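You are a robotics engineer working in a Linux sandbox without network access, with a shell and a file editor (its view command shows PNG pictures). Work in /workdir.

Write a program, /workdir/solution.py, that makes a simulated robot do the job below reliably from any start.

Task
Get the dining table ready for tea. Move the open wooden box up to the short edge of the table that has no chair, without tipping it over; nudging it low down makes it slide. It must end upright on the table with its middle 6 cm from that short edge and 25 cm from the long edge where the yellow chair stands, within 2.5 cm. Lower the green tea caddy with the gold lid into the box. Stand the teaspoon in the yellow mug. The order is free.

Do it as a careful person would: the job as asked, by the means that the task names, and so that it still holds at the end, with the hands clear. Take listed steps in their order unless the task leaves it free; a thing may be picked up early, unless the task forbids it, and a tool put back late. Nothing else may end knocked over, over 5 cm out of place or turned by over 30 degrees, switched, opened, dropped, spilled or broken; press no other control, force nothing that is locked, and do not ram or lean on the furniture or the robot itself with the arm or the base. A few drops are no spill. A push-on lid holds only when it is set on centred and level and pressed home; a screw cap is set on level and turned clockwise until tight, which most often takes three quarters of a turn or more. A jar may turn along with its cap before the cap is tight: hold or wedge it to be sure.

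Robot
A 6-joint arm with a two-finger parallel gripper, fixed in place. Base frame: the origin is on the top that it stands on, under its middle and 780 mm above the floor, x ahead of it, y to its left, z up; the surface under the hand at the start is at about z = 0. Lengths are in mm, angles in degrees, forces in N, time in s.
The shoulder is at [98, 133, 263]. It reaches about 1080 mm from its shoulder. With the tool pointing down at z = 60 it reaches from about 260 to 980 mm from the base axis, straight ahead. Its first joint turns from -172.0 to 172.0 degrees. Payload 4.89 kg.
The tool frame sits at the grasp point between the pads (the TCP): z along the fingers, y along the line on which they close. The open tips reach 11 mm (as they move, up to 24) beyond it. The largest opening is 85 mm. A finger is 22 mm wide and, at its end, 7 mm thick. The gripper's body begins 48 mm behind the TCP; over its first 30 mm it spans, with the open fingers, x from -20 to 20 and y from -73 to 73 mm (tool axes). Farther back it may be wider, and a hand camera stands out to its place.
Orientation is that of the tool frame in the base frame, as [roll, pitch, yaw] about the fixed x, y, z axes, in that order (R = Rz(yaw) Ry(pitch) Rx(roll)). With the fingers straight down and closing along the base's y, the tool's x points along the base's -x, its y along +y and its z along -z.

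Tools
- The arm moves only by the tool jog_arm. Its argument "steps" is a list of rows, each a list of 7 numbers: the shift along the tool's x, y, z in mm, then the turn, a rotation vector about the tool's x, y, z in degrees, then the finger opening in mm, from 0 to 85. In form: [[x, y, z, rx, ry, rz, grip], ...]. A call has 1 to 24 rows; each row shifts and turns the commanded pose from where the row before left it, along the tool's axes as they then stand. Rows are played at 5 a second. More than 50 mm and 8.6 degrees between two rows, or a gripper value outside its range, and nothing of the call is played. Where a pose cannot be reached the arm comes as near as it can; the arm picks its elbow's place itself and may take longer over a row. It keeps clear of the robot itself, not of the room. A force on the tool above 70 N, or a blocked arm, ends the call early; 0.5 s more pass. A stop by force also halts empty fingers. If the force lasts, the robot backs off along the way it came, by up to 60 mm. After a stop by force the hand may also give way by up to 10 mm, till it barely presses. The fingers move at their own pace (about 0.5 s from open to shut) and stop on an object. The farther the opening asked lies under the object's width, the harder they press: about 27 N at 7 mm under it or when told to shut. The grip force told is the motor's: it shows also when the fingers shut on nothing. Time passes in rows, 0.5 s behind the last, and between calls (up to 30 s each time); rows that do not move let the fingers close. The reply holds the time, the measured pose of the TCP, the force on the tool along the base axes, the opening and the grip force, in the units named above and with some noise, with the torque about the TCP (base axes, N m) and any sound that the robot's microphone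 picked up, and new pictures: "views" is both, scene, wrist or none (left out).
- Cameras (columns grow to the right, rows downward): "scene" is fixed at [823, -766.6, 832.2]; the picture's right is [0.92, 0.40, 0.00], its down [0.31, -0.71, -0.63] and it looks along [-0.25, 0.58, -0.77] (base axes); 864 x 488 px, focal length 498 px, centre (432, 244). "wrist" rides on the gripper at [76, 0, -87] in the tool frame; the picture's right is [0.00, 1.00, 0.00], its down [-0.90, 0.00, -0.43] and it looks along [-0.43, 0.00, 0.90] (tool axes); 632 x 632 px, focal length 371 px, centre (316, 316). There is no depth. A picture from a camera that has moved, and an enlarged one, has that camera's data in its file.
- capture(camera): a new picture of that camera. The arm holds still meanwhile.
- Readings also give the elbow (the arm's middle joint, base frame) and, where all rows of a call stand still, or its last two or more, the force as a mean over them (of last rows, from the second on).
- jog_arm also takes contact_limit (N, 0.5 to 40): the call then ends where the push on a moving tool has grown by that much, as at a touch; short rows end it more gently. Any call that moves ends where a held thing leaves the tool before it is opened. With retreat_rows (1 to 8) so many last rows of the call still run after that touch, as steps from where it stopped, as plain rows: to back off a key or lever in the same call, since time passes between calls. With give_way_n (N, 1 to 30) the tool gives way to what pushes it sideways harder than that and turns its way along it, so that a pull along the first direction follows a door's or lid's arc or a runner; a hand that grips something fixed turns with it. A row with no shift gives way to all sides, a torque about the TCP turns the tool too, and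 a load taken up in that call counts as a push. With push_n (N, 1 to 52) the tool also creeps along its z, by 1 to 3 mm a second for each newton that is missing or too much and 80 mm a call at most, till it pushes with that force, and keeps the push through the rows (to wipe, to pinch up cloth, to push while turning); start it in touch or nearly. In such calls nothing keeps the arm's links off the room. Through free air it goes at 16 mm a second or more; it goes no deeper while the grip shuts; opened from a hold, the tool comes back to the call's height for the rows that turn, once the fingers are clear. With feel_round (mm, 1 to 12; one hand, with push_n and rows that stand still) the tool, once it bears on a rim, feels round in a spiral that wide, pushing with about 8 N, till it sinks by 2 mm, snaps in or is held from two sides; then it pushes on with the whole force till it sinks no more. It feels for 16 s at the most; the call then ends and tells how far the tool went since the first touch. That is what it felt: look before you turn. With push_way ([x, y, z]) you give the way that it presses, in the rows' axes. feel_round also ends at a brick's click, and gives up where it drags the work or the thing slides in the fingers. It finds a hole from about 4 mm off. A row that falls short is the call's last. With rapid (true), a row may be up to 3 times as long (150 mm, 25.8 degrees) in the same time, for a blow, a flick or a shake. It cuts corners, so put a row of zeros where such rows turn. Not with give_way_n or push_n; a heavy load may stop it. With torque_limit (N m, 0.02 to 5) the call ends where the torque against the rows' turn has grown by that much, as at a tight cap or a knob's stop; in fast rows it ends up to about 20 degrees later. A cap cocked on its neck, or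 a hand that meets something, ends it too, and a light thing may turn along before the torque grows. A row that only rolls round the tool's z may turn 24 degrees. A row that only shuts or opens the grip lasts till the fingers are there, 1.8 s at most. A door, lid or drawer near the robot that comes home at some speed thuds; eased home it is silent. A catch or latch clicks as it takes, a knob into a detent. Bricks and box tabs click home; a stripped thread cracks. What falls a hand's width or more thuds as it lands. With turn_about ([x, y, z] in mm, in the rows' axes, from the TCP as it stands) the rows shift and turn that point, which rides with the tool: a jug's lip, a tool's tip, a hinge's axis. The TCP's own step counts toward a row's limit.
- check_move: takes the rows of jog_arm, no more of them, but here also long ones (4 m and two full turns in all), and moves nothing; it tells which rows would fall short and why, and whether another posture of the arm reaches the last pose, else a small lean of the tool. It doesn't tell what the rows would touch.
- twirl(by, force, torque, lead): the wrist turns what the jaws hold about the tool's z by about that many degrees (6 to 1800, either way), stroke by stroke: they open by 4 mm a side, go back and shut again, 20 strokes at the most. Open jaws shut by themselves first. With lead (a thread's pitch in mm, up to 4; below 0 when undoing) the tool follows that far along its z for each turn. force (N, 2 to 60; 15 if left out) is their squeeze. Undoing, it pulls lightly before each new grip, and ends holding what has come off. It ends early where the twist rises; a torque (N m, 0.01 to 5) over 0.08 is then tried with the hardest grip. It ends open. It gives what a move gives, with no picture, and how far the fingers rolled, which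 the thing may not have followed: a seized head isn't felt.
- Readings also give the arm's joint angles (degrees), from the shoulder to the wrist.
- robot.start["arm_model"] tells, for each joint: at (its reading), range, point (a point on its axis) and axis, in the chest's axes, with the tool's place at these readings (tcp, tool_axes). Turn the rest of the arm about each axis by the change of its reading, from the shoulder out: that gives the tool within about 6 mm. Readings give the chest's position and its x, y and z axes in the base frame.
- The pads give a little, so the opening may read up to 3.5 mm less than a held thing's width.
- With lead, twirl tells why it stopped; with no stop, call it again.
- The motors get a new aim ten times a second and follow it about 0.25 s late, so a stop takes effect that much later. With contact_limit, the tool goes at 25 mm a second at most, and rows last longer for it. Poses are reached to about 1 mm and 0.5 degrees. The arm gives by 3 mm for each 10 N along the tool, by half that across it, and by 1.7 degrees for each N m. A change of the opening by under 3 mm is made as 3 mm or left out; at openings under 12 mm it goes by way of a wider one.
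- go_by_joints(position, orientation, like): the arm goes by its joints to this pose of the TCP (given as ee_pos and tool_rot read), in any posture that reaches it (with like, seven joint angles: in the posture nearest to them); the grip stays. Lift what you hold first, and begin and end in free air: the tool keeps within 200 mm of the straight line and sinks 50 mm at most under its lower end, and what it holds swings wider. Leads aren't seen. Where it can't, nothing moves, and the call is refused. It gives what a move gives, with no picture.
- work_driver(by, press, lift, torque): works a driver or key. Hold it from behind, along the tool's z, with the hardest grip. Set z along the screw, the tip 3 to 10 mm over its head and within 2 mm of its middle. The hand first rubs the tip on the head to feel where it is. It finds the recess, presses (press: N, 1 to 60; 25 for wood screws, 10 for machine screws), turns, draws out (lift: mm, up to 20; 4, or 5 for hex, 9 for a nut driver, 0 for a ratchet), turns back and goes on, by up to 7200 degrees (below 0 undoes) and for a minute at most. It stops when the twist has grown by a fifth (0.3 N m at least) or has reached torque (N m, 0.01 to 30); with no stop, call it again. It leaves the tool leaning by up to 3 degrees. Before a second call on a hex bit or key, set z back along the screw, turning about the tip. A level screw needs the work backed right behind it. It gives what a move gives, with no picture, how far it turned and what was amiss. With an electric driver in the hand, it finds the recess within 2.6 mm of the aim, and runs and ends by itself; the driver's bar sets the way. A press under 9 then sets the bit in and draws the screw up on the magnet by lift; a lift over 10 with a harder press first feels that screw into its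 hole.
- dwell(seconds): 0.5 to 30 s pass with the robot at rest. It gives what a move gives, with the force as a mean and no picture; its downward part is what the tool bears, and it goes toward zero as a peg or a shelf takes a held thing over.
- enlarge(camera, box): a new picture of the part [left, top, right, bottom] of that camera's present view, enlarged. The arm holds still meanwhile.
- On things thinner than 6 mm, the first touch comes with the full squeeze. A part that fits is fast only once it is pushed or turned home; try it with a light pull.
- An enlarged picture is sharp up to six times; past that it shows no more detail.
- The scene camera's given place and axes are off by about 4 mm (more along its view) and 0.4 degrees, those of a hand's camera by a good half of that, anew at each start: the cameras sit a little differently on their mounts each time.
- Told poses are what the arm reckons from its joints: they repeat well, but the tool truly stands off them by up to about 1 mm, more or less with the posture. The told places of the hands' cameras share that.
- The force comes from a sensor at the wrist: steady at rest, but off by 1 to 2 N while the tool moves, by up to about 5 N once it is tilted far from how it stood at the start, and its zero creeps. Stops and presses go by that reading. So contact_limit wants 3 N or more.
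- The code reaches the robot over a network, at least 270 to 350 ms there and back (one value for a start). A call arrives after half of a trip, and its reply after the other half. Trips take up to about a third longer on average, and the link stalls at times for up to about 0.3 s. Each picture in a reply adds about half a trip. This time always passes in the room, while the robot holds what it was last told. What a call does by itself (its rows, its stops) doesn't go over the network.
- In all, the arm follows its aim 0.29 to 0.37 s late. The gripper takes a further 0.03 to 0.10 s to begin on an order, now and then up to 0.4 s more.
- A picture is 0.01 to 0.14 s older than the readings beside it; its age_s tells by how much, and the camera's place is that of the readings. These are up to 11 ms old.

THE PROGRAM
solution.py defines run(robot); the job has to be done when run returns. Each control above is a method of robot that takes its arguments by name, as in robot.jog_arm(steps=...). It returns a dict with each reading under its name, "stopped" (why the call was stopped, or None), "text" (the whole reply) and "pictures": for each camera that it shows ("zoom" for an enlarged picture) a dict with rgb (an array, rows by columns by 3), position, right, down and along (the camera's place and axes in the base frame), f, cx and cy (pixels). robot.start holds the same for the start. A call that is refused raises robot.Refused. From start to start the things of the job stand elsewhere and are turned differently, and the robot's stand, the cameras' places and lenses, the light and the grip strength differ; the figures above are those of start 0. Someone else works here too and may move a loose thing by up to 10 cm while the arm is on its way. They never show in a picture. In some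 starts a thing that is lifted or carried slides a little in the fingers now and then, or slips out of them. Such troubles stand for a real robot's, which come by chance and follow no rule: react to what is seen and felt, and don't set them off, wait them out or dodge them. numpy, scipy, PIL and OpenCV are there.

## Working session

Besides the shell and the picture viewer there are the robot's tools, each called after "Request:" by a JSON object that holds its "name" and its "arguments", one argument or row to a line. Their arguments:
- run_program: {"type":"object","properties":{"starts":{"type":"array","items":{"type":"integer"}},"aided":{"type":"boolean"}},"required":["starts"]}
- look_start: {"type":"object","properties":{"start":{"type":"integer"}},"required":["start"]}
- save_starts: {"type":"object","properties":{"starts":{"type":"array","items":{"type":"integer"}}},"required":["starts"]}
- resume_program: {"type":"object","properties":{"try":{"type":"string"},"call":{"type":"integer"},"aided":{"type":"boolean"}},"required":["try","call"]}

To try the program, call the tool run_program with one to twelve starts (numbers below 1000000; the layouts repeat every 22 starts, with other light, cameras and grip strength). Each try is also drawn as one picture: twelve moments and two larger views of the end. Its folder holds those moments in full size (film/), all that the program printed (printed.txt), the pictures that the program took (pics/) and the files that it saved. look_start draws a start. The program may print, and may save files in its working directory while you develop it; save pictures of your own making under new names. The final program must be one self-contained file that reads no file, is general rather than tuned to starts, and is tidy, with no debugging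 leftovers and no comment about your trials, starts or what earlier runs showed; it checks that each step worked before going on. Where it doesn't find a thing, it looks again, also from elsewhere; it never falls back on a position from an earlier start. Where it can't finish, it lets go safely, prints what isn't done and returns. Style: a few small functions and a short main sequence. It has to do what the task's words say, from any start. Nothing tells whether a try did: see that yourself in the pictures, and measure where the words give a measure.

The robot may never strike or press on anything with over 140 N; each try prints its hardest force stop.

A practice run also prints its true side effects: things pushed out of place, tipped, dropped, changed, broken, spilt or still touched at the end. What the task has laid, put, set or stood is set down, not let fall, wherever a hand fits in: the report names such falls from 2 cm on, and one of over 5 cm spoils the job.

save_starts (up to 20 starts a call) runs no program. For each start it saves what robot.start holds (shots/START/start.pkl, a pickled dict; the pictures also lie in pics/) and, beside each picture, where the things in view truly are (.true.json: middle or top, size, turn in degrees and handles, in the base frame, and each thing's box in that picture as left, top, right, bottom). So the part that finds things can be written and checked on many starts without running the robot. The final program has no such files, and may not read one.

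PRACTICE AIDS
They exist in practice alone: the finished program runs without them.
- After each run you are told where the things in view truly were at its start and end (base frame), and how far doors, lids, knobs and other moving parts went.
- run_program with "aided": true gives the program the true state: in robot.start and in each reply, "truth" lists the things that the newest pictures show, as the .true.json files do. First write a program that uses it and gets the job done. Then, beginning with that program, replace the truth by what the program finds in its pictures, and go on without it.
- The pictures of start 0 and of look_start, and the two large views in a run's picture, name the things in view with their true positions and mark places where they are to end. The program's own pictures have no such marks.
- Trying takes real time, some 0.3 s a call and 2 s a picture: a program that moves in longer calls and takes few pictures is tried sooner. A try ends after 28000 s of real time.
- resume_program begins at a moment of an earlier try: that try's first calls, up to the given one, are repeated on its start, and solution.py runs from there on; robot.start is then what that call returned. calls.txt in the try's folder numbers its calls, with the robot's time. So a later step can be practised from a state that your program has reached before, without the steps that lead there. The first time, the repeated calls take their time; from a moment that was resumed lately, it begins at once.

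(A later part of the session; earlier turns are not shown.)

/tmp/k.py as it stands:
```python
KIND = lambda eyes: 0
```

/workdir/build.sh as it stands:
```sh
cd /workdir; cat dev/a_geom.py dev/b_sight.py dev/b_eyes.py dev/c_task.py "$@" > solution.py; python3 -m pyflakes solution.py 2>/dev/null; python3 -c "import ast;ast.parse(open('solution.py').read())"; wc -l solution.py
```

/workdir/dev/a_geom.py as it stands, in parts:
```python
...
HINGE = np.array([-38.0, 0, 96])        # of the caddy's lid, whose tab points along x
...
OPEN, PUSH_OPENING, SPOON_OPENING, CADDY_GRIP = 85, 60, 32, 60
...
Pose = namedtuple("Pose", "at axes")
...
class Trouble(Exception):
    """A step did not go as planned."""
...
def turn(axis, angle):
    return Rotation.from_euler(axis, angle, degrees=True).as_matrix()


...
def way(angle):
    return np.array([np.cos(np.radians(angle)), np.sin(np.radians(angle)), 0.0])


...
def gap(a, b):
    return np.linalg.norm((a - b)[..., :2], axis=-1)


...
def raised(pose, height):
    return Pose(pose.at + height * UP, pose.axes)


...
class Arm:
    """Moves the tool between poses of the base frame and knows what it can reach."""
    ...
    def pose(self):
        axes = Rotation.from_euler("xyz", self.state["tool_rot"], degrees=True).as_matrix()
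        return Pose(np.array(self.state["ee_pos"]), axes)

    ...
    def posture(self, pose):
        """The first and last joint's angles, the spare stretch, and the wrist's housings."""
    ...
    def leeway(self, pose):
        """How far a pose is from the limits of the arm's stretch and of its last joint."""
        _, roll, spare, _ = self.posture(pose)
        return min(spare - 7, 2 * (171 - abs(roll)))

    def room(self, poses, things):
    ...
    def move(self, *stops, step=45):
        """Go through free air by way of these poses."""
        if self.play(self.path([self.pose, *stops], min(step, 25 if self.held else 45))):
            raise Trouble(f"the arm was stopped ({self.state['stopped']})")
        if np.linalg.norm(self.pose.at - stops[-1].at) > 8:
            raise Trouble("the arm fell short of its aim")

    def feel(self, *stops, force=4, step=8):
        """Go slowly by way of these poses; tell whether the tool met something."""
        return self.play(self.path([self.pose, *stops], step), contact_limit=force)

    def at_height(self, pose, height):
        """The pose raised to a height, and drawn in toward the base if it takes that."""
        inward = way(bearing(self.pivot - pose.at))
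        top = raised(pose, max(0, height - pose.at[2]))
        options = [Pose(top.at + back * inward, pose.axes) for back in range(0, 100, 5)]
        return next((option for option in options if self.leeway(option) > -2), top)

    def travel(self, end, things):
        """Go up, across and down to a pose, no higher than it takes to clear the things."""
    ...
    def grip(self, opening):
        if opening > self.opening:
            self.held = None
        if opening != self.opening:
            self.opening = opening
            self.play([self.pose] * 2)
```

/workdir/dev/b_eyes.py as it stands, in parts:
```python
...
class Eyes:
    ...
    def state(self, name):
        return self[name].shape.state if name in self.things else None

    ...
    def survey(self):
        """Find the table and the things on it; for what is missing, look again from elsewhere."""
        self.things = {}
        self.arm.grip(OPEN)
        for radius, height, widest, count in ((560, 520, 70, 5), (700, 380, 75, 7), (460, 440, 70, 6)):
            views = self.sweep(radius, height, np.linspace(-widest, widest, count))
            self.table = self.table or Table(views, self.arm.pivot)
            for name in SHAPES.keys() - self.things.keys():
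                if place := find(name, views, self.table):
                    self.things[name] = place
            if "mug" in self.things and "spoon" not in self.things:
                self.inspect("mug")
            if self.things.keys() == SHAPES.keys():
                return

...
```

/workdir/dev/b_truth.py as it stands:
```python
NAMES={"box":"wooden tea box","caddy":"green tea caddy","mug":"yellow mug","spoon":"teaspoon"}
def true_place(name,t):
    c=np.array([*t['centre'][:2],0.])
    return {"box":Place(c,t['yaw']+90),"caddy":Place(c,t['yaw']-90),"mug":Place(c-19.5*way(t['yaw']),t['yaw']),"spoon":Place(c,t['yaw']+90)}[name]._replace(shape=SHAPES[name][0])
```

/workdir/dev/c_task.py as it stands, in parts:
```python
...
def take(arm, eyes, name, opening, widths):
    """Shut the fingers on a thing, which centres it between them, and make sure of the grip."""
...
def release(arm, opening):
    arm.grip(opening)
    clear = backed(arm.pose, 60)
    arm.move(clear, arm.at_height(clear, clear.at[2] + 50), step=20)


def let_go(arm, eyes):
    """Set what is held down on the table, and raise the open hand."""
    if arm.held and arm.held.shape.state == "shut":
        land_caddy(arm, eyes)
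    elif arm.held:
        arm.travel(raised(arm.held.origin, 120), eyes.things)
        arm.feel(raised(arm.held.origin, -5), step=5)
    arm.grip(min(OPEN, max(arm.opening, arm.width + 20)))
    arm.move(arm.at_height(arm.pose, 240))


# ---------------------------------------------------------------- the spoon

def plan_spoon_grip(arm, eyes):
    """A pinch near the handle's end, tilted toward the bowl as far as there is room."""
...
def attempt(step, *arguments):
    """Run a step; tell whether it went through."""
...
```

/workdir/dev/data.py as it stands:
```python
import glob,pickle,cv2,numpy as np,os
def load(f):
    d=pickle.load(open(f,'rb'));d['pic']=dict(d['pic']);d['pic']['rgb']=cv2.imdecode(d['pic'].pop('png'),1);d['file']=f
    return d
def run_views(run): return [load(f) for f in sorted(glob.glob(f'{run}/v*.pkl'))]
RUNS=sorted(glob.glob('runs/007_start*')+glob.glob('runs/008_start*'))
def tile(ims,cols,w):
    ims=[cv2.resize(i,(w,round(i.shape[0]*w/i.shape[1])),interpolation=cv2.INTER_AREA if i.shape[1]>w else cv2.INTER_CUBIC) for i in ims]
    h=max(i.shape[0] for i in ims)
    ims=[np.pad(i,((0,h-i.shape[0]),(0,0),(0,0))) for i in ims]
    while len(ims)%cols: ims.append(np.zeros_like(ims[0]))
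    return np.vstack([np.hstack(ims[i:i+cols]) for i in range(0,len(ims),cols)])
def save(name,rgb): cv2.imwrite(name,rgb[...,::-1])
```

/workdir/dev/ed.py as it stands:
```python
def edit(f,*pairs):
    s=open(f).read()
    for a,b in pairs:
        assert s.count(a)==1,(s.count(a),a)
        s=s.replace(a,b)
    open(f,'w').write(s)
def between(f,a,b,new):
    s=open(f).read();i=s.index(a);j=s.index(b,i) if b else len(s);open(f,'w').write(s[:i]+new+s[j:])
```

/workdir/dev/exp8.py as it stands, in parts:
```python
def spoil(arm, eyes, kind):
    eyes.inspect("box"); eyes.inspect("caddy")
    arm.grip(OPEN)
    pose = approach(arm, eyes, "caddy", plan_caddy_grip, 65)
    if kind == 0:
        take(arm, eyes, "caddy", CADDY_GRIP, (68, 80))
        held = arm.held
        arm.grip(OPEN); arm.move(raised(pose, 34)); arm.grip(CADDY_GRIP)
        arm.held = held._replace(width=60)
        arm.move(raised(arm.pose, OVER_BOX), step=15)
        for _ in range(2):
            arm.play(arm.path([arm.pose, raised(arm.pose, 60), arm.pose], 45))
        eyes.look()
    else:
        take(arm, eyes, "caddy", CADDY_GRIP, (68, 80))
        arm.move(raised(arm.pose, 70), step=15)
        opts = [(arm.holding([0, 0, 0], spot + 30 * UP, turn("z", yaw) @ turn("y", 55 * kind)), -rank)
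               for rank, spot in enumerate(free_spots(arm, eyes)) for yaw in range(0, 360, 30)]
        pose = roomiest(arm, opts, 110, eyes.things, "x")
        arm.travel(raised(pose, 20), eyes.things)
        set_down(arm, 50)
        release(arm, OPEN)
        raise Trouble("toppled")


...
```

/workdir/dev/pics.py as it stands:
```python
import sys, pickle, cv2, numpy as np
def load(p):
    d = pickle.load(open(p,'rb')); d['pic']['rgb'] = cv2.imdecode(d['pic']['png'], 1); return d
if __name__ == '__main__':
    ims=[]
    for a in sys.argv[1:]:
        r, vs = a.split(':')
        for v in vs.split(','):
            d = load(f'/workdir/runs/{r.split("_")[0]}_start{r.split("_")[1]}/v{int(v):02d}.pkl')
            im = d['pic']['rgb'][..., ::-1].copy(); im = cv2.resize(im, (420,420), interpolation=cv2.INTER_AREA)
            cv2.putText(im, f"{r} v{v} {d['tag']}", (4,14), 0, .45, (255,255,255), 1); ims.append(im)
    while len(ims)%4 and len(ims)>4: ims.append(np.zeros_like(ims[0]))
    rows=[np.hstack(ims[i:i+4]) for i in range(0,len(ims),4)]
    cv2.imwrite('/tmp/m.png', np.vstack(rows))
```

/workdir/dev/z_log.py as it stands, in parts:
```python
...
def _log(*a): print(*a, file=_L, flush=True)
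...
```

View /workdir/runs/022_start2/film.png

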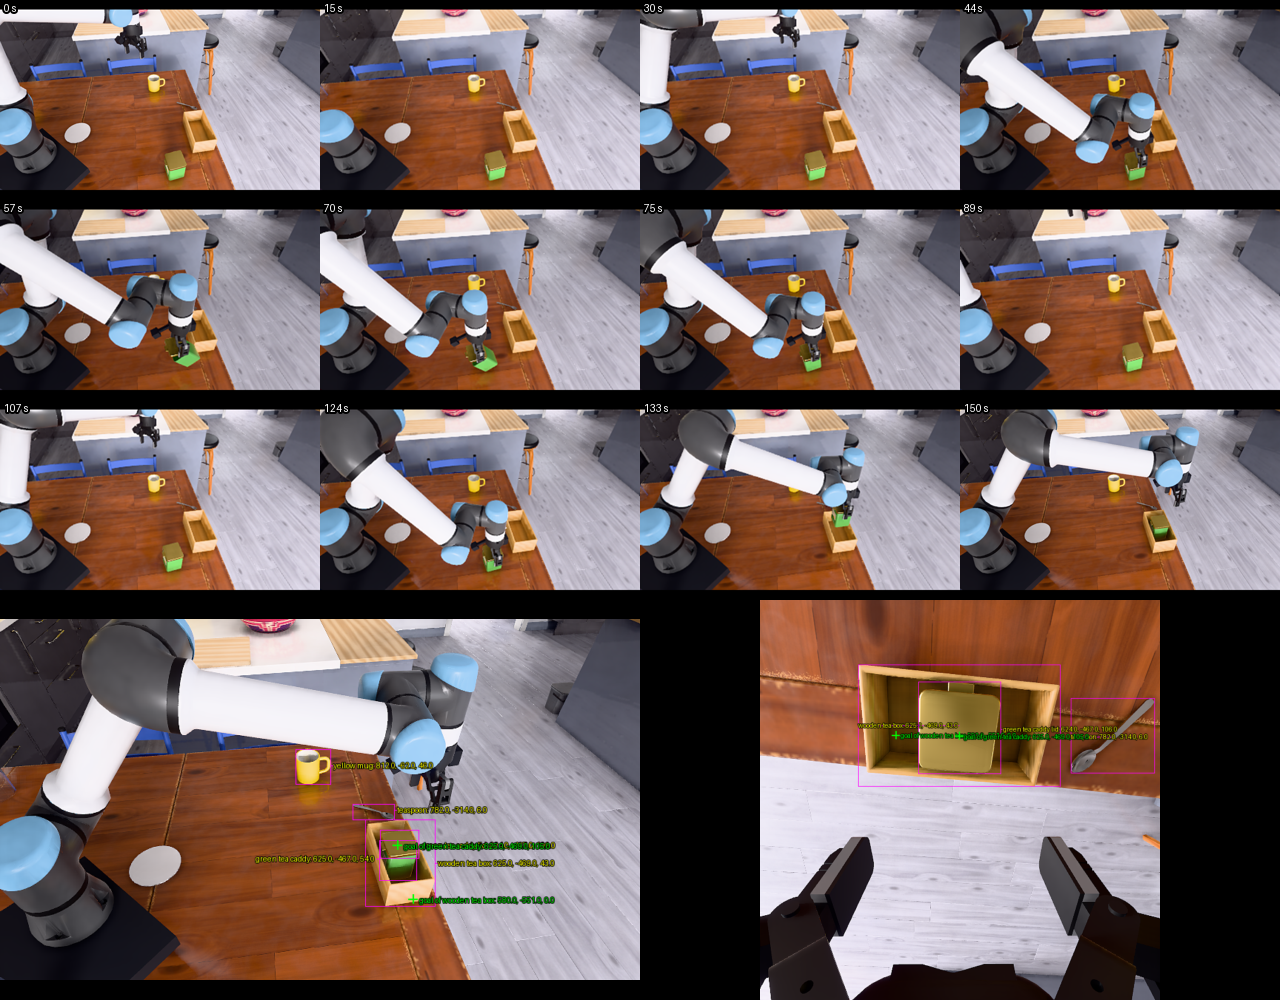

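```bash
cd /workdir && echo 'KIND = lambda eyes: 1 if eyes["caddy"].at[0] > 350 else -1' > /tmp/k.py; sh build.sh dev/z_log.py dev/exp8.py /tmp/k.py
```

```text
1043 solution.py
```

Request:
{"name": "run_program", "arguments": {
  "starts": [2,3],
  "aided": true
}}

```text
start 2: the program ran to its end; ended at 211 s after 89 calls; force stops 0; side effects: none; picture: runs/023_start2/film.png
truly, at the start (base frame, mm): wooden tea box middle [625.0, -469.0, 43.0], turned -45.0 degrees; dining table top [293.0, 74.0, 0.0], turned -46.0 degrees; green tea caddy middle [385.0, -479.0, 48.0], turned -128.0 degrees; teaspoon middle [782.0, -314.0, 6.0], turned -173.0 degrees; yellow mug middle [812.0, -62.0, 46.0], turned -45.0 degrees
truly, at the end (base frame, mm): wooden tea box middle [625.0, -469.0, 43.0], turned -45.0 degrees; dining table top [293.0, 74.0, 0.0], turned -46.0 degrees; green tea caddy middle [625.0, -467.0, 54.0], turned 45.0 degrees; teaspoon middle [782.0, -314.0, 6.0], turned -173.0 degrees; yellow mug middle [812.0, -62.0, 46.0], turned -45.0 degrees; green tea caddy lid middle [625.0, -467.0, 106.0], turned to -0.0 degrees (shut 0.0, open 110.0)
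truly, parts that move: green tea caddy lid turns from 0 (shut) to 110 (open) degrees: -0 at the start, -0 to 0.2 on the way, -0 at the end
Trouble: toppled.

start 3: the program ran to its end; ended at 240 s after 92 calls; force stops 0; side effects: none; picture: runs/023_start3/film.png
truly, at the start (base frame, mm): wooden tea box middle [460.0, -544.0, 43.0], turned -45.0 degrees; dining table top [293.0, 74.0, 0.0], turned -47.0 degrees; green tea caddy middle [301.0, -496.0, 48.0], turned -10.0 degrees; teaspoon middle [589.0, -274.0, 6.0], turned -66.0 degrees; yellow mug middle [812.0, -63.0, 46.0], turned -45.0 degrees; green tea caddy lid middle [301.0, -497.0, 100.0], turned to -0.0 degrees (shut 0.0, open 110.0)
truly, at the end (base frame, mm): wooden tea box middle [460.0, -544.0, 43.0], turned -45.0 degrees; dining table top [293.0, 74.0, 0.0], turned -47.0 degrees; green tea caddy middle [223.0, -499.0, 37.0], turned 12.0 degrees; teaspoon middle [589.0, -274.0, 6.0], turned -66.0 degrees; yellow mug middle [812.0, -63.0, 46.0], turned -45.0 degrees; push-in bottle stopper middle [141.0, 707.0, 306.0], turned -45.0 degrees
truly, parts that move: green tea caddy lid turns from 0 (shut) to 110 (open) degrees: -0 at the start, -0 to 0.1 on the way, 0 at the end
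Trouble: the arm fell short of its aim.
Trouble: the arm fell short of its aim.
Trouble: the arm fell short of its aim.
Trouble: the arm fell short of its aim.
```

```bash
cd /workdir && cut -c1-190 runs/023_start2/log.txt | grep -v "survey<" | sed -n 13,45p; echo; cut -c1-190 runs/023_start3/log.txt | grep -v "survey<" | sed -n 13,60p; sed -n '20,40p' runs/023_start3/calls.txt | cut -c1-200
```

```text
    stayed True [ 387.2 -480.4] 142.0 shut
    feel True left [ 0.8  0.3 31.5] F[1.3, -0.7, -0.8] w75.6
== spoil False
== let_go True
    find mug [801.4 -49.3] -46.0 upright 0.9
    find caddy [ 429.9 -408.6] -149.7 fallen 0.58
    find box [ 626.4 -471. ] 44.4 upright 0.93
    find spoon [ 784.7 -316.1] -82.6 lying 0.75
== survey True
v15 inspect box<lower_caddy 99 [ 644 -491  259] 85.2 [lid [476.0, -378.0, 45.0] yNone tNone]
    find box [ 625.6 -469. ] 44.9 upright 0.96
v16 inspect caddy<lower_caddy 102 [ 450 -430  260] 85.2
    find caddy [ 436.5 -403.1] 30.0 fallen 0.96
v17 stayed caddy<lower_caddy 108 [ 441 -401  128] 85.2
    stayed False [ 436.5 -403.1] 30.0 fallen
v18 inspect caddy<lower_caddy 114 [ 457 -425  260] 85.2
    find caddy [ 436.3 -403.5] 29.9 fallen 0.95
v19 stayed caddy<lower_caddy 119 [ 441 -402  128] 85.2
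    stayed False [ 436.3 -403.5] 29.9 fallen
    feel False left [ 0.1 -0.2  0.1] F[1.6, -0.9, -0.9] w85.2
v20 stayed caddy<lower_caddy 126 [ 441 -401   63] 85.2
    stayed False [ 436.3 -403.5] 29.9 fallen
v21 inspect caddy<lower_caddy 132 [ 457 -426  260] 85.2
    find caddy [ 436.7 -403.2] 30.0 fallen 0.95
v22 stayed caddy<lower_caddy 138 [ 441 -400  128] 85.2
    stayed False [ 436.7 -403.2] 30.0 fallen
    feel False left [0.5 0.1 0.3] F[1.2, -0.8, -0.9] w85.2
v23 stayed caddy<lower_caddy 144 [ 442 -401   63] 85.2
    stayed False [ 436.7 -403.2] 30.0 fallen
    feel True left [ 0.2 -1.  21.1] F[-1.2, -0.5, 3.5] w72.0
v24 inspect caddy<lower_caddy 166 [ 410 -424  260] 85.2 [caddy [390.0, -400.0, 48.0] y90.0 t0] [lid [390.0, -400.0, 100.0] yNone tNone]
    find caddy [ 391.  -400.6] 0.9 shut 0.97
v25 stayed caddy<lower_caddy 170 [ 391 -401  140] 85.2 [caddy [439.0, -473.0, 48.0] y91.0 t0] [lid [440.0, -472.0, 100.0] yNone tNone]

    stayed True [ 301.4 -501.2] -99.9 shut
== spoil False
== let_go False
    find spoon [ 588.4 -275.5] 25.2 lying 0.6
    find mug [796.5 -50.2] -46.5 upright 0.88
    find box [ 458.1 -542.1] 45.3 upright 0.86
    find caddy [ 218.9 -497.9] -164.2 fallen 0.7
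== survey True
v15 inspect box<lower_caddy 98 [ 482 -566  260] 85.1 [lid [173.0, -509.0, 38.0] yNone tNone]
    find box [ 462.2 -543.6] 44.9 upright 0.82
v16 inspect caddy<lower_caddy 101 [ 228 -526  260] 85.1
    find caddy [ 218.6 -497.4] -164.8 fallen 0.88
v17 stayed caddy<lower_caddy 107 [ 214 -499  128] 85.1
    stayed True [ 225.2 -496.7] -166.8 fallen
    feel False left [0.2 0.6 0.7] F[-0.1, 0.6, -1.3] w85.1
v18 stayed caddy<lower_caddy 113 [ 220 -497   64] 85.1
    stayed True [ 225.1 -497.5] -166.1 fallen
== lower_caddy False
    feel True left [-0.2 -0.2  4.9] F[0.5, 1.0, -1.3] w72.0
== let_go True
    find spoon [ 588.8 -274.7] 25.1 lying 0.62
    find mug [796.3 -50. ] -45.7 upright 0.87
    find box [ 458.3 -542.2] 44.9 upright 0.88
    find caddy [ 220.  -499.3] -165.5 fallen 0.71
== survey True
v24 inspect box<lower_caddy 175 [ 476 -564  258] 85.1
    find box [ 461.7 -543.6] 45.1 upright 0.82
v25 inspect caddy<lower_caddy 179 [ 230 -528  261] 85.1
    find caddy [ 219.3 -498.8] -166.2 fallen 0.88
v26 stayed caddy<lower_caddy 185 [ 214 -499  128] 85.1
    stayed True [ 226.  -498.5] -167.1 fallen
    feel False left [-0.  -0.1  0.4] F[0.4, 1.0, -1.6] w85.1
v27 stayed caddy<lower_caddy 191 [ 221 -500   63] 85.1
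    stayed True [ 226.2 -498.5] -167.0 fallen
== lower_caddy False
    feel True left [-1.5 -0.1  5.3] F[-0.5, 0.8, -0.8] w72.0
== let_go True
    find spoon [ 589.6 -274.6] 25.3 lying 0.61
    find mug [796.7 -50.5] -46.2 upright 0.86
    find box [ 458.9 -542. ] 45.1 upright 0.87
    find caddy [ 219.4 -501.7] -165.8 fallen 0.7
== survey True
20 49.9 s capture
21 52.0 s jog_arm
22 54.3 s jog_arm
23 58.8 s jog_arm
24 61.0 s jog_arm
25 62.7 s jog_arm
26 66.6 s jog_arm
27 67.0 s capture
28 70.4 s jog_arm
29 70.8 s capture
30 74.2 s jog_arm
31 74.6 s capture
32 78.0 s jog_arm
33 78.5 s capture
34 82.0 s jog_arm
35 82.3 s capture
36 93.6 s jog_arm
37 97.5 s jog_arm
38 97.8 s capture
39 101.4 s jog_arm
40 101.8 s capture
```

View /workdir/runs/023_start3/film.png

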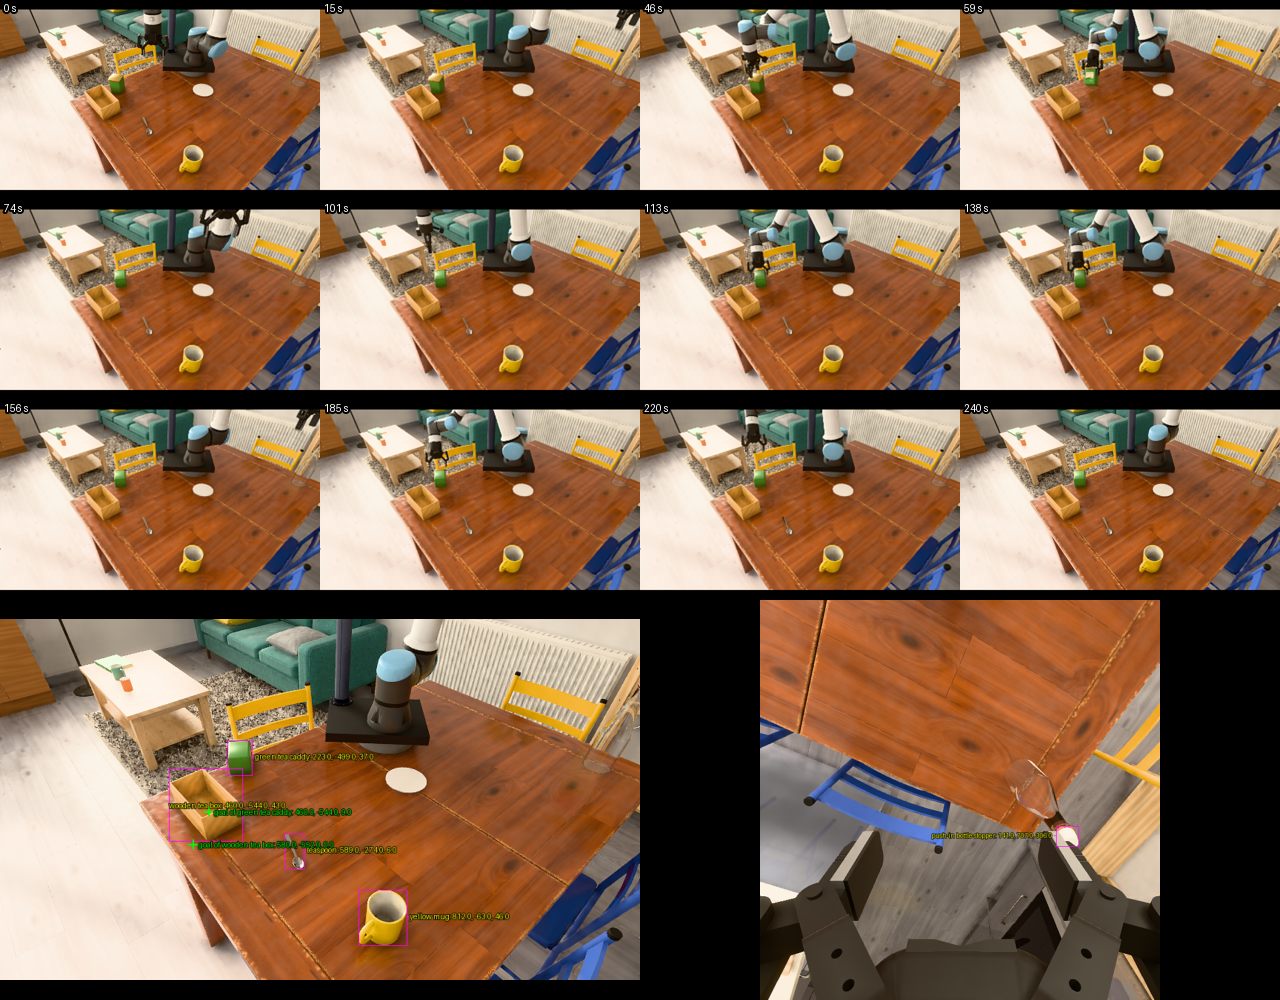

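```bash
cd /workdir && cat >> dev/z_log.py <<'EOF'
_play = Arm.play
def _dev_play(self, poses, **k):
    try:
        return _play(self, poses, **k)
    finally:
        for line in self.state['text'].splitlines():
            if 'reach' in line or 'sound' in line or 'heard' in line:
                _log('   !!', line[-150:], np.round(self.state['ee_pos']), np.round(self.state['tool_rot']), np.round(self.state['joint angles']), 'aim', poses[-1].at.round(), poses[-1].axes[:, 2].round(2), poses[-1].axes[:, 0].round(2))
Arm.play = _dev_play
EOF
sed -i 's/(700, 380, 75, 7)/(700, 420, 70, 7)/' dev/b_eyes.py
sh build.sh dev/z_log.py dev/exp8.py /tmp/k.py
```

```text
1052 solution.py
```

Request:
{"name": "run_program", "arguments": {
  "starts": [3],
  "aided": true
}}

```text
start 3: the program ran to its end; ended at 177 s after 69 calls; force stops 0; side effects: green tea caddy was dropped, not set down; picture: runs/024_start3/film.png
truly, at the start (base frame, mm): wooden tea box middle [460.0, -544.0, 43.0], turned -45.0 degrees; dining table top [293.0, 74.0, 0.0], turned -47.0 degrees; green tea caddy middle [301.0, -496.0, 48.0], turned -10.0 degrees; teaspoon middle [589.0, -274.0, 6.0], turned -66.0 degrees; yellow mug middle [812.0, -63.0, 46.0], turned -45.0 degrees; green tea caddy lid middle [301.0, -497.0, 100.0], turned to -0.0 degrees (shut 0.0, open 110.0)
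truly, at the end (base frame, mm): wooden tea box middle [460.0, -544.0, 43.0], turned -45.0 degrees; dining table top [293.0, 74.0, 0.0], turned -47.0 degrees; green tea caddy middle [398.0, -168.0, 37.0], turned -10.0 degrees; teaspoon middle [589.0, -274.0, 6.0], turned -66.0 degrees; yellow mug middle [812.0, -63.0, 46.0], turned -45.0 degrees; push-in bottle stopper middle [141.0, 707.0, 306.0], turned -45.0 degrees
truly, parts that move: green tea caddy lid turns from 0 (shut) to 110 (open) degrees: -0 at the start, -0 to 0.1 on the way, -0 at the end
Trouble: the arm fell short of its aim.
Trouble: the arm fell short of its aim.
Trouble: the arm fell short of its aim.
Trouble: the arm fell short of its aim.
```

```bash
cd /workdir && grep '!!' runs/024_start3/log.txt
```

```text
   !! out of reach, approached as far as the arm can: row 16 (row 16: the arm would meet the robot's body; short by 4.0 mm and 4.0 degrees) [ 244. -409.   97.] [169.  49. 165.] [-109.   22.    0.  138.  139.   43. -109.] aim [ 238. -399.   92.] [ 0.82 -0.   -0.57] [-0.57  0.   -0.82]
   !! out of reach, approached as far as the arm can: row 4 (row 4: the arm would meet the robot's body; short by 4.0 mm and 0.0 degrees) [ 244. -409.  176.] [169.  49. 165.] [-109.    8.    0.  136.  123.   43. -109.] aim [ 383. -369.  210.] [ 0.77 -0.01 -0.64] [-0.63  0.17 -0.76]
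   !! heard: thud [ 244. -409.  176.] [169.  49. 165.] [-109.    8.    0.  136.  123.   43. -109.] aim [ 244. -409.  176.] [ 0.77 -0.   -0.64] [-0.63  0.17 -0.76]
   !! out of reach, approached as far as the arm can: row 7 (row 7: the arm would meet the robot's body; short by 23.0 mm and 7.0 degrees) [ 393. -170.  152.] [178.  29. 167.] [-65.  -5.   0. 160. 172.  67. -49.] aim [ 387. -166.  128.] [ 0.57 -0.1  -0.82] [-0.81  0.14 -0.57]
   !! out of reach, approached as far as the arm can: row 7 (row 7: the arm would meet the robot's body; short by 23.0 mm and 6.0 degrees) [ 392. -169.  151.] [178.  29. 167.] [-65.  -5.   0. 160. 172.  67. -49.] aim [ 387. -166.  128.] [ 0.56 -0.1  -0.82] [-0.81  0.14 -0.57]
```

```bash
cd /workdir && python3 dev/pics.py 023_2:16,17,20,24 023_3:16,17,18 && cat dev/ev.py
```

```text
import sys,time;sys.path.insert(0,'dev')
from data import *
from types import SimpleNamespace as NS
exec(open('dev/a_geom.py').read());exec(open('dev/b_truth.py').read().split('class Eyes')[0]);exec(open('dev/b_sight.py').read());exec(open('dev/b_eyes.py').read())
PIVOT=np.array([60.,0,263])
def view(v,light): return View(v['pic'],Pose(*v['pose']),v['width'],light)
def err(name,p,v):
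    t=true_place(name,v['truth'][NAMES[name]])
    return p.at-t.at,wrap(p.yaw-t.yaw,180 if name=='box' else 360)
def setup(r):
    V=run_views(r);n=next(i for i,v in enumerate(V+[{'tag':''}]) if v['tag']!='survey')
    light=calibrate([v['pic'] for v in V[:n]],Pose(*V[n-1]['pose']));views=[view(v,light) for v in V[:n]]
    return V,light,views,Table(views,PIVOT)
def draw(im,vw,parts,col):
    for paint,pts in parts:
        if paint.startswith('not'): continue
        h=cv2.convexHull(np.int32(np.clip(vw.pixels(pts),-3000,3000)*16));cv2.polylines(im,[h],True,col,1,cv2.LINE_AA,4)
    return im
```

View /tmp/m.png

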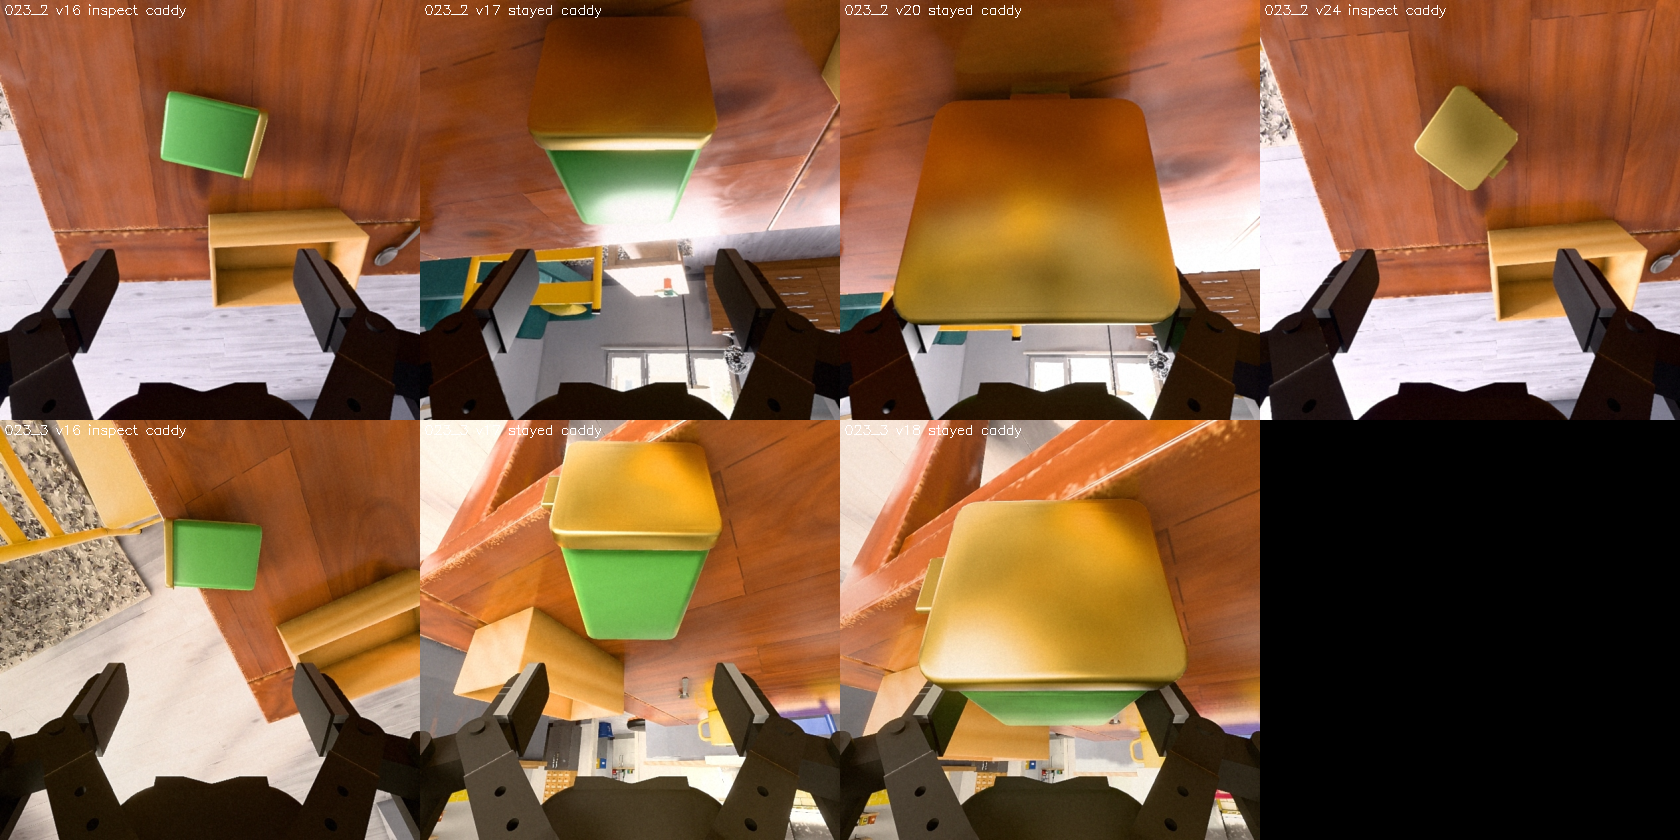

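```bash
cd /workdir && python3 - <<'EOF'
exec(open('dev/ed.py').read())
edit('dev/a_geom.py',('''        """How far a pose is from the limits of the arm's stretch and of its last joint."""
        _, roll, spare, _ = self.posture(pose)
        return min(spare - 7, 2 * (171 - abs(roll)))
''','''        """How far a pose is from the limits of the arm, and the arm from the robot's body."""
        swing, roll, spare, housings = self.posture(pose)
        return min(spare - 7, 2 * (171 - abs(roll)), 2 * (102 - abs(swing)),
                   gap(housings[0], self.pivot) - 290)
'''))
between('dev/c_task.py','def let_go(','\n\n# ---------------------------------------------------------------- the spoon','''def put_back(arm, eyes):
    arm.travel(raised(arm.held.origin, 120), eyes.things)
    arm.feel(raised(arm.held.origin, -5), step=5)


def let_go(arm, eyes):
    """Set what is held down on the table, or else right below, and raise the open hand."""
    if arm.held:
        attempt(land_caddy if arm.held.shape.state == "shut" else put_back, arm, eyes) or arm.feel(
            raised(arm.pose, -arm.pose.at[2]))
    arm.grip(min(OPEN, max(arm.opening, arm.width + 20)))
    arm.move(arm.at_height(arm.pose, 240))
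''')
edit('dev/c_task.py',('''    if arm.held:
        attempt(land_caddy if arm.held.shape.state == "shut" else put_back, arm, eyes) or arm.feel(
            raised(arm.pose, -arm.pose.at[2]))
''','''    if arm.held:
        landed = attempt(land_caddy if arm.held.shape.state == "shut" else put_back, arm, eyes)
        if arm.held and not landed:
            arm.feel(raised(arm.pose, -arm.pose.at[2]))
'''))
edit('dev/exp8.py',('''    else:
        take(arm, eyes, "caddy", CADDY_GRIP, (68, 80))
        arm.move(raised(arm.pose, 70), step=15)
''','''    elif kind > 5:
        c = eyes["caddy"]
        arm.move(raised(pose, 36)); arm.grip(CADDY_GRIP)
        h = c.at + turn("z", c.yaw) @ HINGE; p = arm.pose
        Rs = [Rotation.from_rotvec(-a * way(c.yaw + 90), degrees=True).as_matrix() for a in np.linspace(0, kind, 12)]
        arm.move(*[Pose(h + R @ (p.at - h), R @ p.axes) for R in Rs])
        release(arm, OPEN)
        raise Trouble("opened")
    else:
        take(arm, eyes, "caddy", CADDY_GRIP, (68, 80))
        arm.move(raised(arm.pose, 70), step=15)
'''))
EOF
echo 'KIND = lambda eyes: -1 if eyes["caddy"].at[0] < 310 else 60' > /tmp/k.py; sh build.sh dev/z_log.py dev/exp8.py /tmp/k.py
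```

```text
1065 solution.py
```

Request:
{"name": "run_program", "arguments": {
  "starts": [3,2,0],
  "aided": true
}}

```text
start 3: the program ran to its end; ended at 226 s after 87 calls; force stops 0; side effects: none; picture: runs/025_start3/film.png
truly, at the start (base frame, mm): wooden tea box middle [460.0, -544.0, 43.0], turned -45.0 degrees; dining table top [293.0, 74.0, 0.0], turned -47.0 degrees; green tea caddy middle [301.0, -496.0, 48.0], turned -10.0 degrees; teaspoon middle [589.0, -274.0, 6.0], turned -66.0 degrees; yellow mug middle [812.0, -63.0, 46.0], turned -45.0 degrees; green tea caddy lid middle [301.0, -497.0, 100.0], turned to -0.0 degrees (shut 0.0, open 110.0)
truly, at the end (base frame, mm): wooden tea box middle [460.0, -544.0, 43.0], turned -45.0 degrees; dining table top [293.0, 74.0, 0.0], turned -47.0 degrees; green tea caddy middle [463.0, -543.0, 54.0], turned 45.0 degrees; teaspoon middle [589.0, -274.0, 6.0], turned -66.0 degrees; yellow mug middle [812.0, -63.0, 46.0], turned -45.0 degrees; green tea caddy lid middle [463.0, -543.0, 106.0], turned to 0.0 degrees (shut 0.0, open 110.0)
truly, parts that move: green tea caddy lid turns from 0 (shut) to 110 (open) degrees: -0 at the start, -0 to 0.1 on the way, 0 at the end
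Trouble: toppled.

start 2: the program ran to its end; ended at 159 s after 68 calls; force stops 0; side effects: none; picture: runs/025_start2/film.png
truly, at the start (base frame, mm): wooden tea box middle [625.0, -469.0, 43.0], turned -45.0 degrees; dining table top [293.0, 74.0, 0.0], turned -46.0 degrees; green tea caddy middle [385.0, -479.0, 48.0], turned -128.0 degrees; teaspoon middle [782.0, -314.0, 6.0], turned -173.0 degrees; yellow mug middle [812.0, -62.0, 46.0], turned -45.0 degrees
truly, at the end (base frame, mm): wooden tea box middle [625.0, -469.0, 43.0], turned -45.0 degrees; dining table top [293.0, 74.0, 0.0], turned -46.0 degrees; green tea caddy middle [625.0, -467.0, 54.0], turned -135.0 degrees; teaspoon middle [782.0, -314.0, 6.0], turned -173.0 degrees; yellow mug middle [812.0, -62.0, 46.0], turned -45.0 degrees; green tea caddy lid middle [625.0, -466.0, 106.0], turned to -0.0 degrees (shut 0.0, open 110.0)
truly, parts that move: green tea caddy lid turns from 0 (shut) to 110 (open) degrees: -0 at the start, -0 to 61.6 on the way, -0 at the end
Trouble: opened.

start 0: the program ran to its end; ended at 174 s after 72 calls; force stops 0; side effects: none; picture: runs/025_start0/film.png
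truly, at the start (base frame, mm): wooden tea box middle [588.0, -522.0, 43.0], turned -45.0 degrees; dining table top [329.0, 39.0, 0.0], turned -47.0 degrees; green tea caddy middle [473.0, -334.0, 48.0], turned 128.0 degrees; teaspoon middle [839.0, -362.0, 6.0], turned 162.0 degrees; yellow mug middle [848.0, -98.0, 46.0], turned -45.0 degrees; green tea caddy lid middle [473.0, -334.0, 100.0], turned to -0.0 degrees (shut 0.0, open 110.0); coaster middle [298.0, 19.0, 4.0], turned -45.0 degrees
truly, at the end (base frame, mm): wooden tea box middle [588.0, -522.0, 43.0], turned -45.0 degrees; dining table top [329.0, 39.0, 0.0], turned -47.0 degrees; green tea caddy middle [586.0, -521.0, 54.0], turned -135.0 degrees; teaspoon middle [839.0, -362.0, 6.0], turned 162.0 degrees; yellow mug middle [848.0, -98.0, 46.0], turned -45.0 degrees; green tea caddy lid middle [585.0, -521.0, 106.0], turned to -0.0 degrees (shut 0.0, open 110.0)
truly, parts that move: green tea caddy lid turns from 0 (shut) to 110 (open) degrees: -0 at the start, -0 to 60.6 on the way, -0 at the end
Trouble: opened.
```

```bash
cd /workdir && for s in 2 0; do cut -c1-190 runs/025_start$s/log.txt | grep -v "survey<" | sed -n 14,32p; echo; done; grep -c '!!' runs/025*/log.txt;  python3 dev/pics.py 025_2:16,17 025_0:16,17
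```

```text
== spoil False
== let_go True
    find box [ 626.4 -470.9] 44.4 upright 0.93
    find mug [801.1 -49.5] -45.7 upright 0.9
    find caddy [ 395.5 -486.9] 139.3 open 0.6
    find spoon [ 784.8 -317.6] -81.8 lying 0.75
== survey True
v15 inspect box<lower_caddy 94 [ 648 -490  260] 84.8
    find box [ 625.5 -469. ] 45.0 upright 0.96
v16 inspect caddy<lower_caddy 98 [ 412 -511  260] 84.8
    find caddy [ 396.4 -486.6] 139.3 open 0.61
   !! heard: click [ 386. -477.  129.] [180.   0. 125.] [-69.  26.   0. 109. 135.  90. -14.] aim [ 386. -477.  115.] [ 0.  0. -1.] [-0.57  0.82  0.  ]
    feel True left [-0.2  0.1 13.9] F[0.1, -0.5, 0.7] w0.0
v17 inspect caddy<lower_caddy 120 [ 413 -511  260] 0.0 [lid [387.0, -481.0, 100.0] yNone tNone]
    find caddy [ 388.8 -481.3] 142.2 shut 0.97
v18 stayed caddy<lower_caddy 126 [ 389 -481  140] 85.2
    stayed True [ 390.5 -482.6] 142.3 shut
    feel False left [ 0.  -0.7  0.1] F[-0.1, 0.0, -0.8] w85.2
v19 stayed caddy<lower_caddy 132 [ 390 -483   75] 85.2

    stayed True [ 485.  -426.7] 36.5 shut
    feel False left [-0.1  0.5 -0.1] F[0.5, 0.0, 0.6] w85.3
v11 stayed caddy<spoil 61 [ 485 -426   75] 85.3
    stayed True [ 485.2 -426.9] 36.4 shut
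== spoil False
== let_go True
    find mug [830.7 -87.1] -44.7 upright 0.89
    find spoon [ 838.2 -366.4] -107.0 lying 0.53
    find box [ 583.1 -522.2] 45.2 upright 0.88
    find caddy [ 483.  -433.2] 38.0 open 0.63
== survey True
v17 inspect box<lower_caddy 108 [ 604 -544  258] 85.3
    find box [ 586.2 -521.9] 45.1 upright 0.91
v18 inspect caddy<lower_caddy 111 [ 504 -455  260] 85.3
    find caddy [ 483.3 -432.9] 44.4 open 0.68
   !! heard: click [ 494. -423.  129.] [180.   0. 135.] [-57.  28.   0. 104. 133.  90. -12.] aim [ 493. -423.  115.] [ 0.  0. -1.] [-0.7   0.71  0.  ]
    feel True left [ 0.6 -0.1 13.9] F[0.2, 0.4, 1.3] w0.0
v19 inspect caddy<lower_caddy 134 [ 504 -455  260] 0.0 [lid [486.0, -427.0, 100.0] yNone tNone]
    find caddy [ 484.2 -428.8] 36.7 shut 0.95

runs/025_start0/log.txt:1
runs/025_start2/log.txt:1
runs/025_start3/log.txt:0
```

View /tmp/m.png

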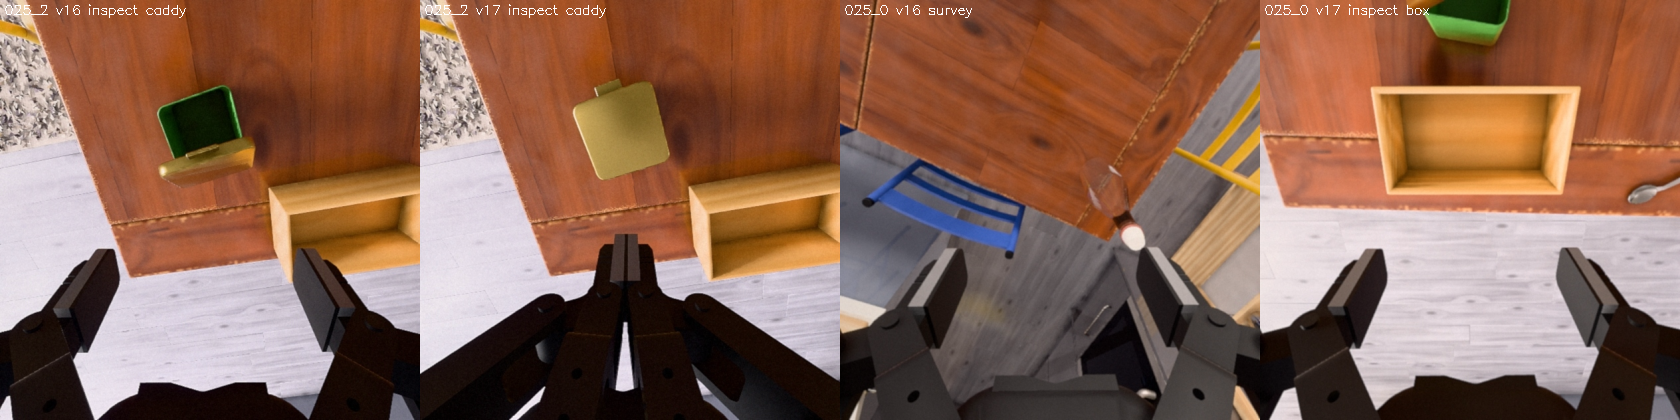

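```bash
cd /workdir && sh build.sh dev/z_log.py
```

```text
1019 solution.py
```

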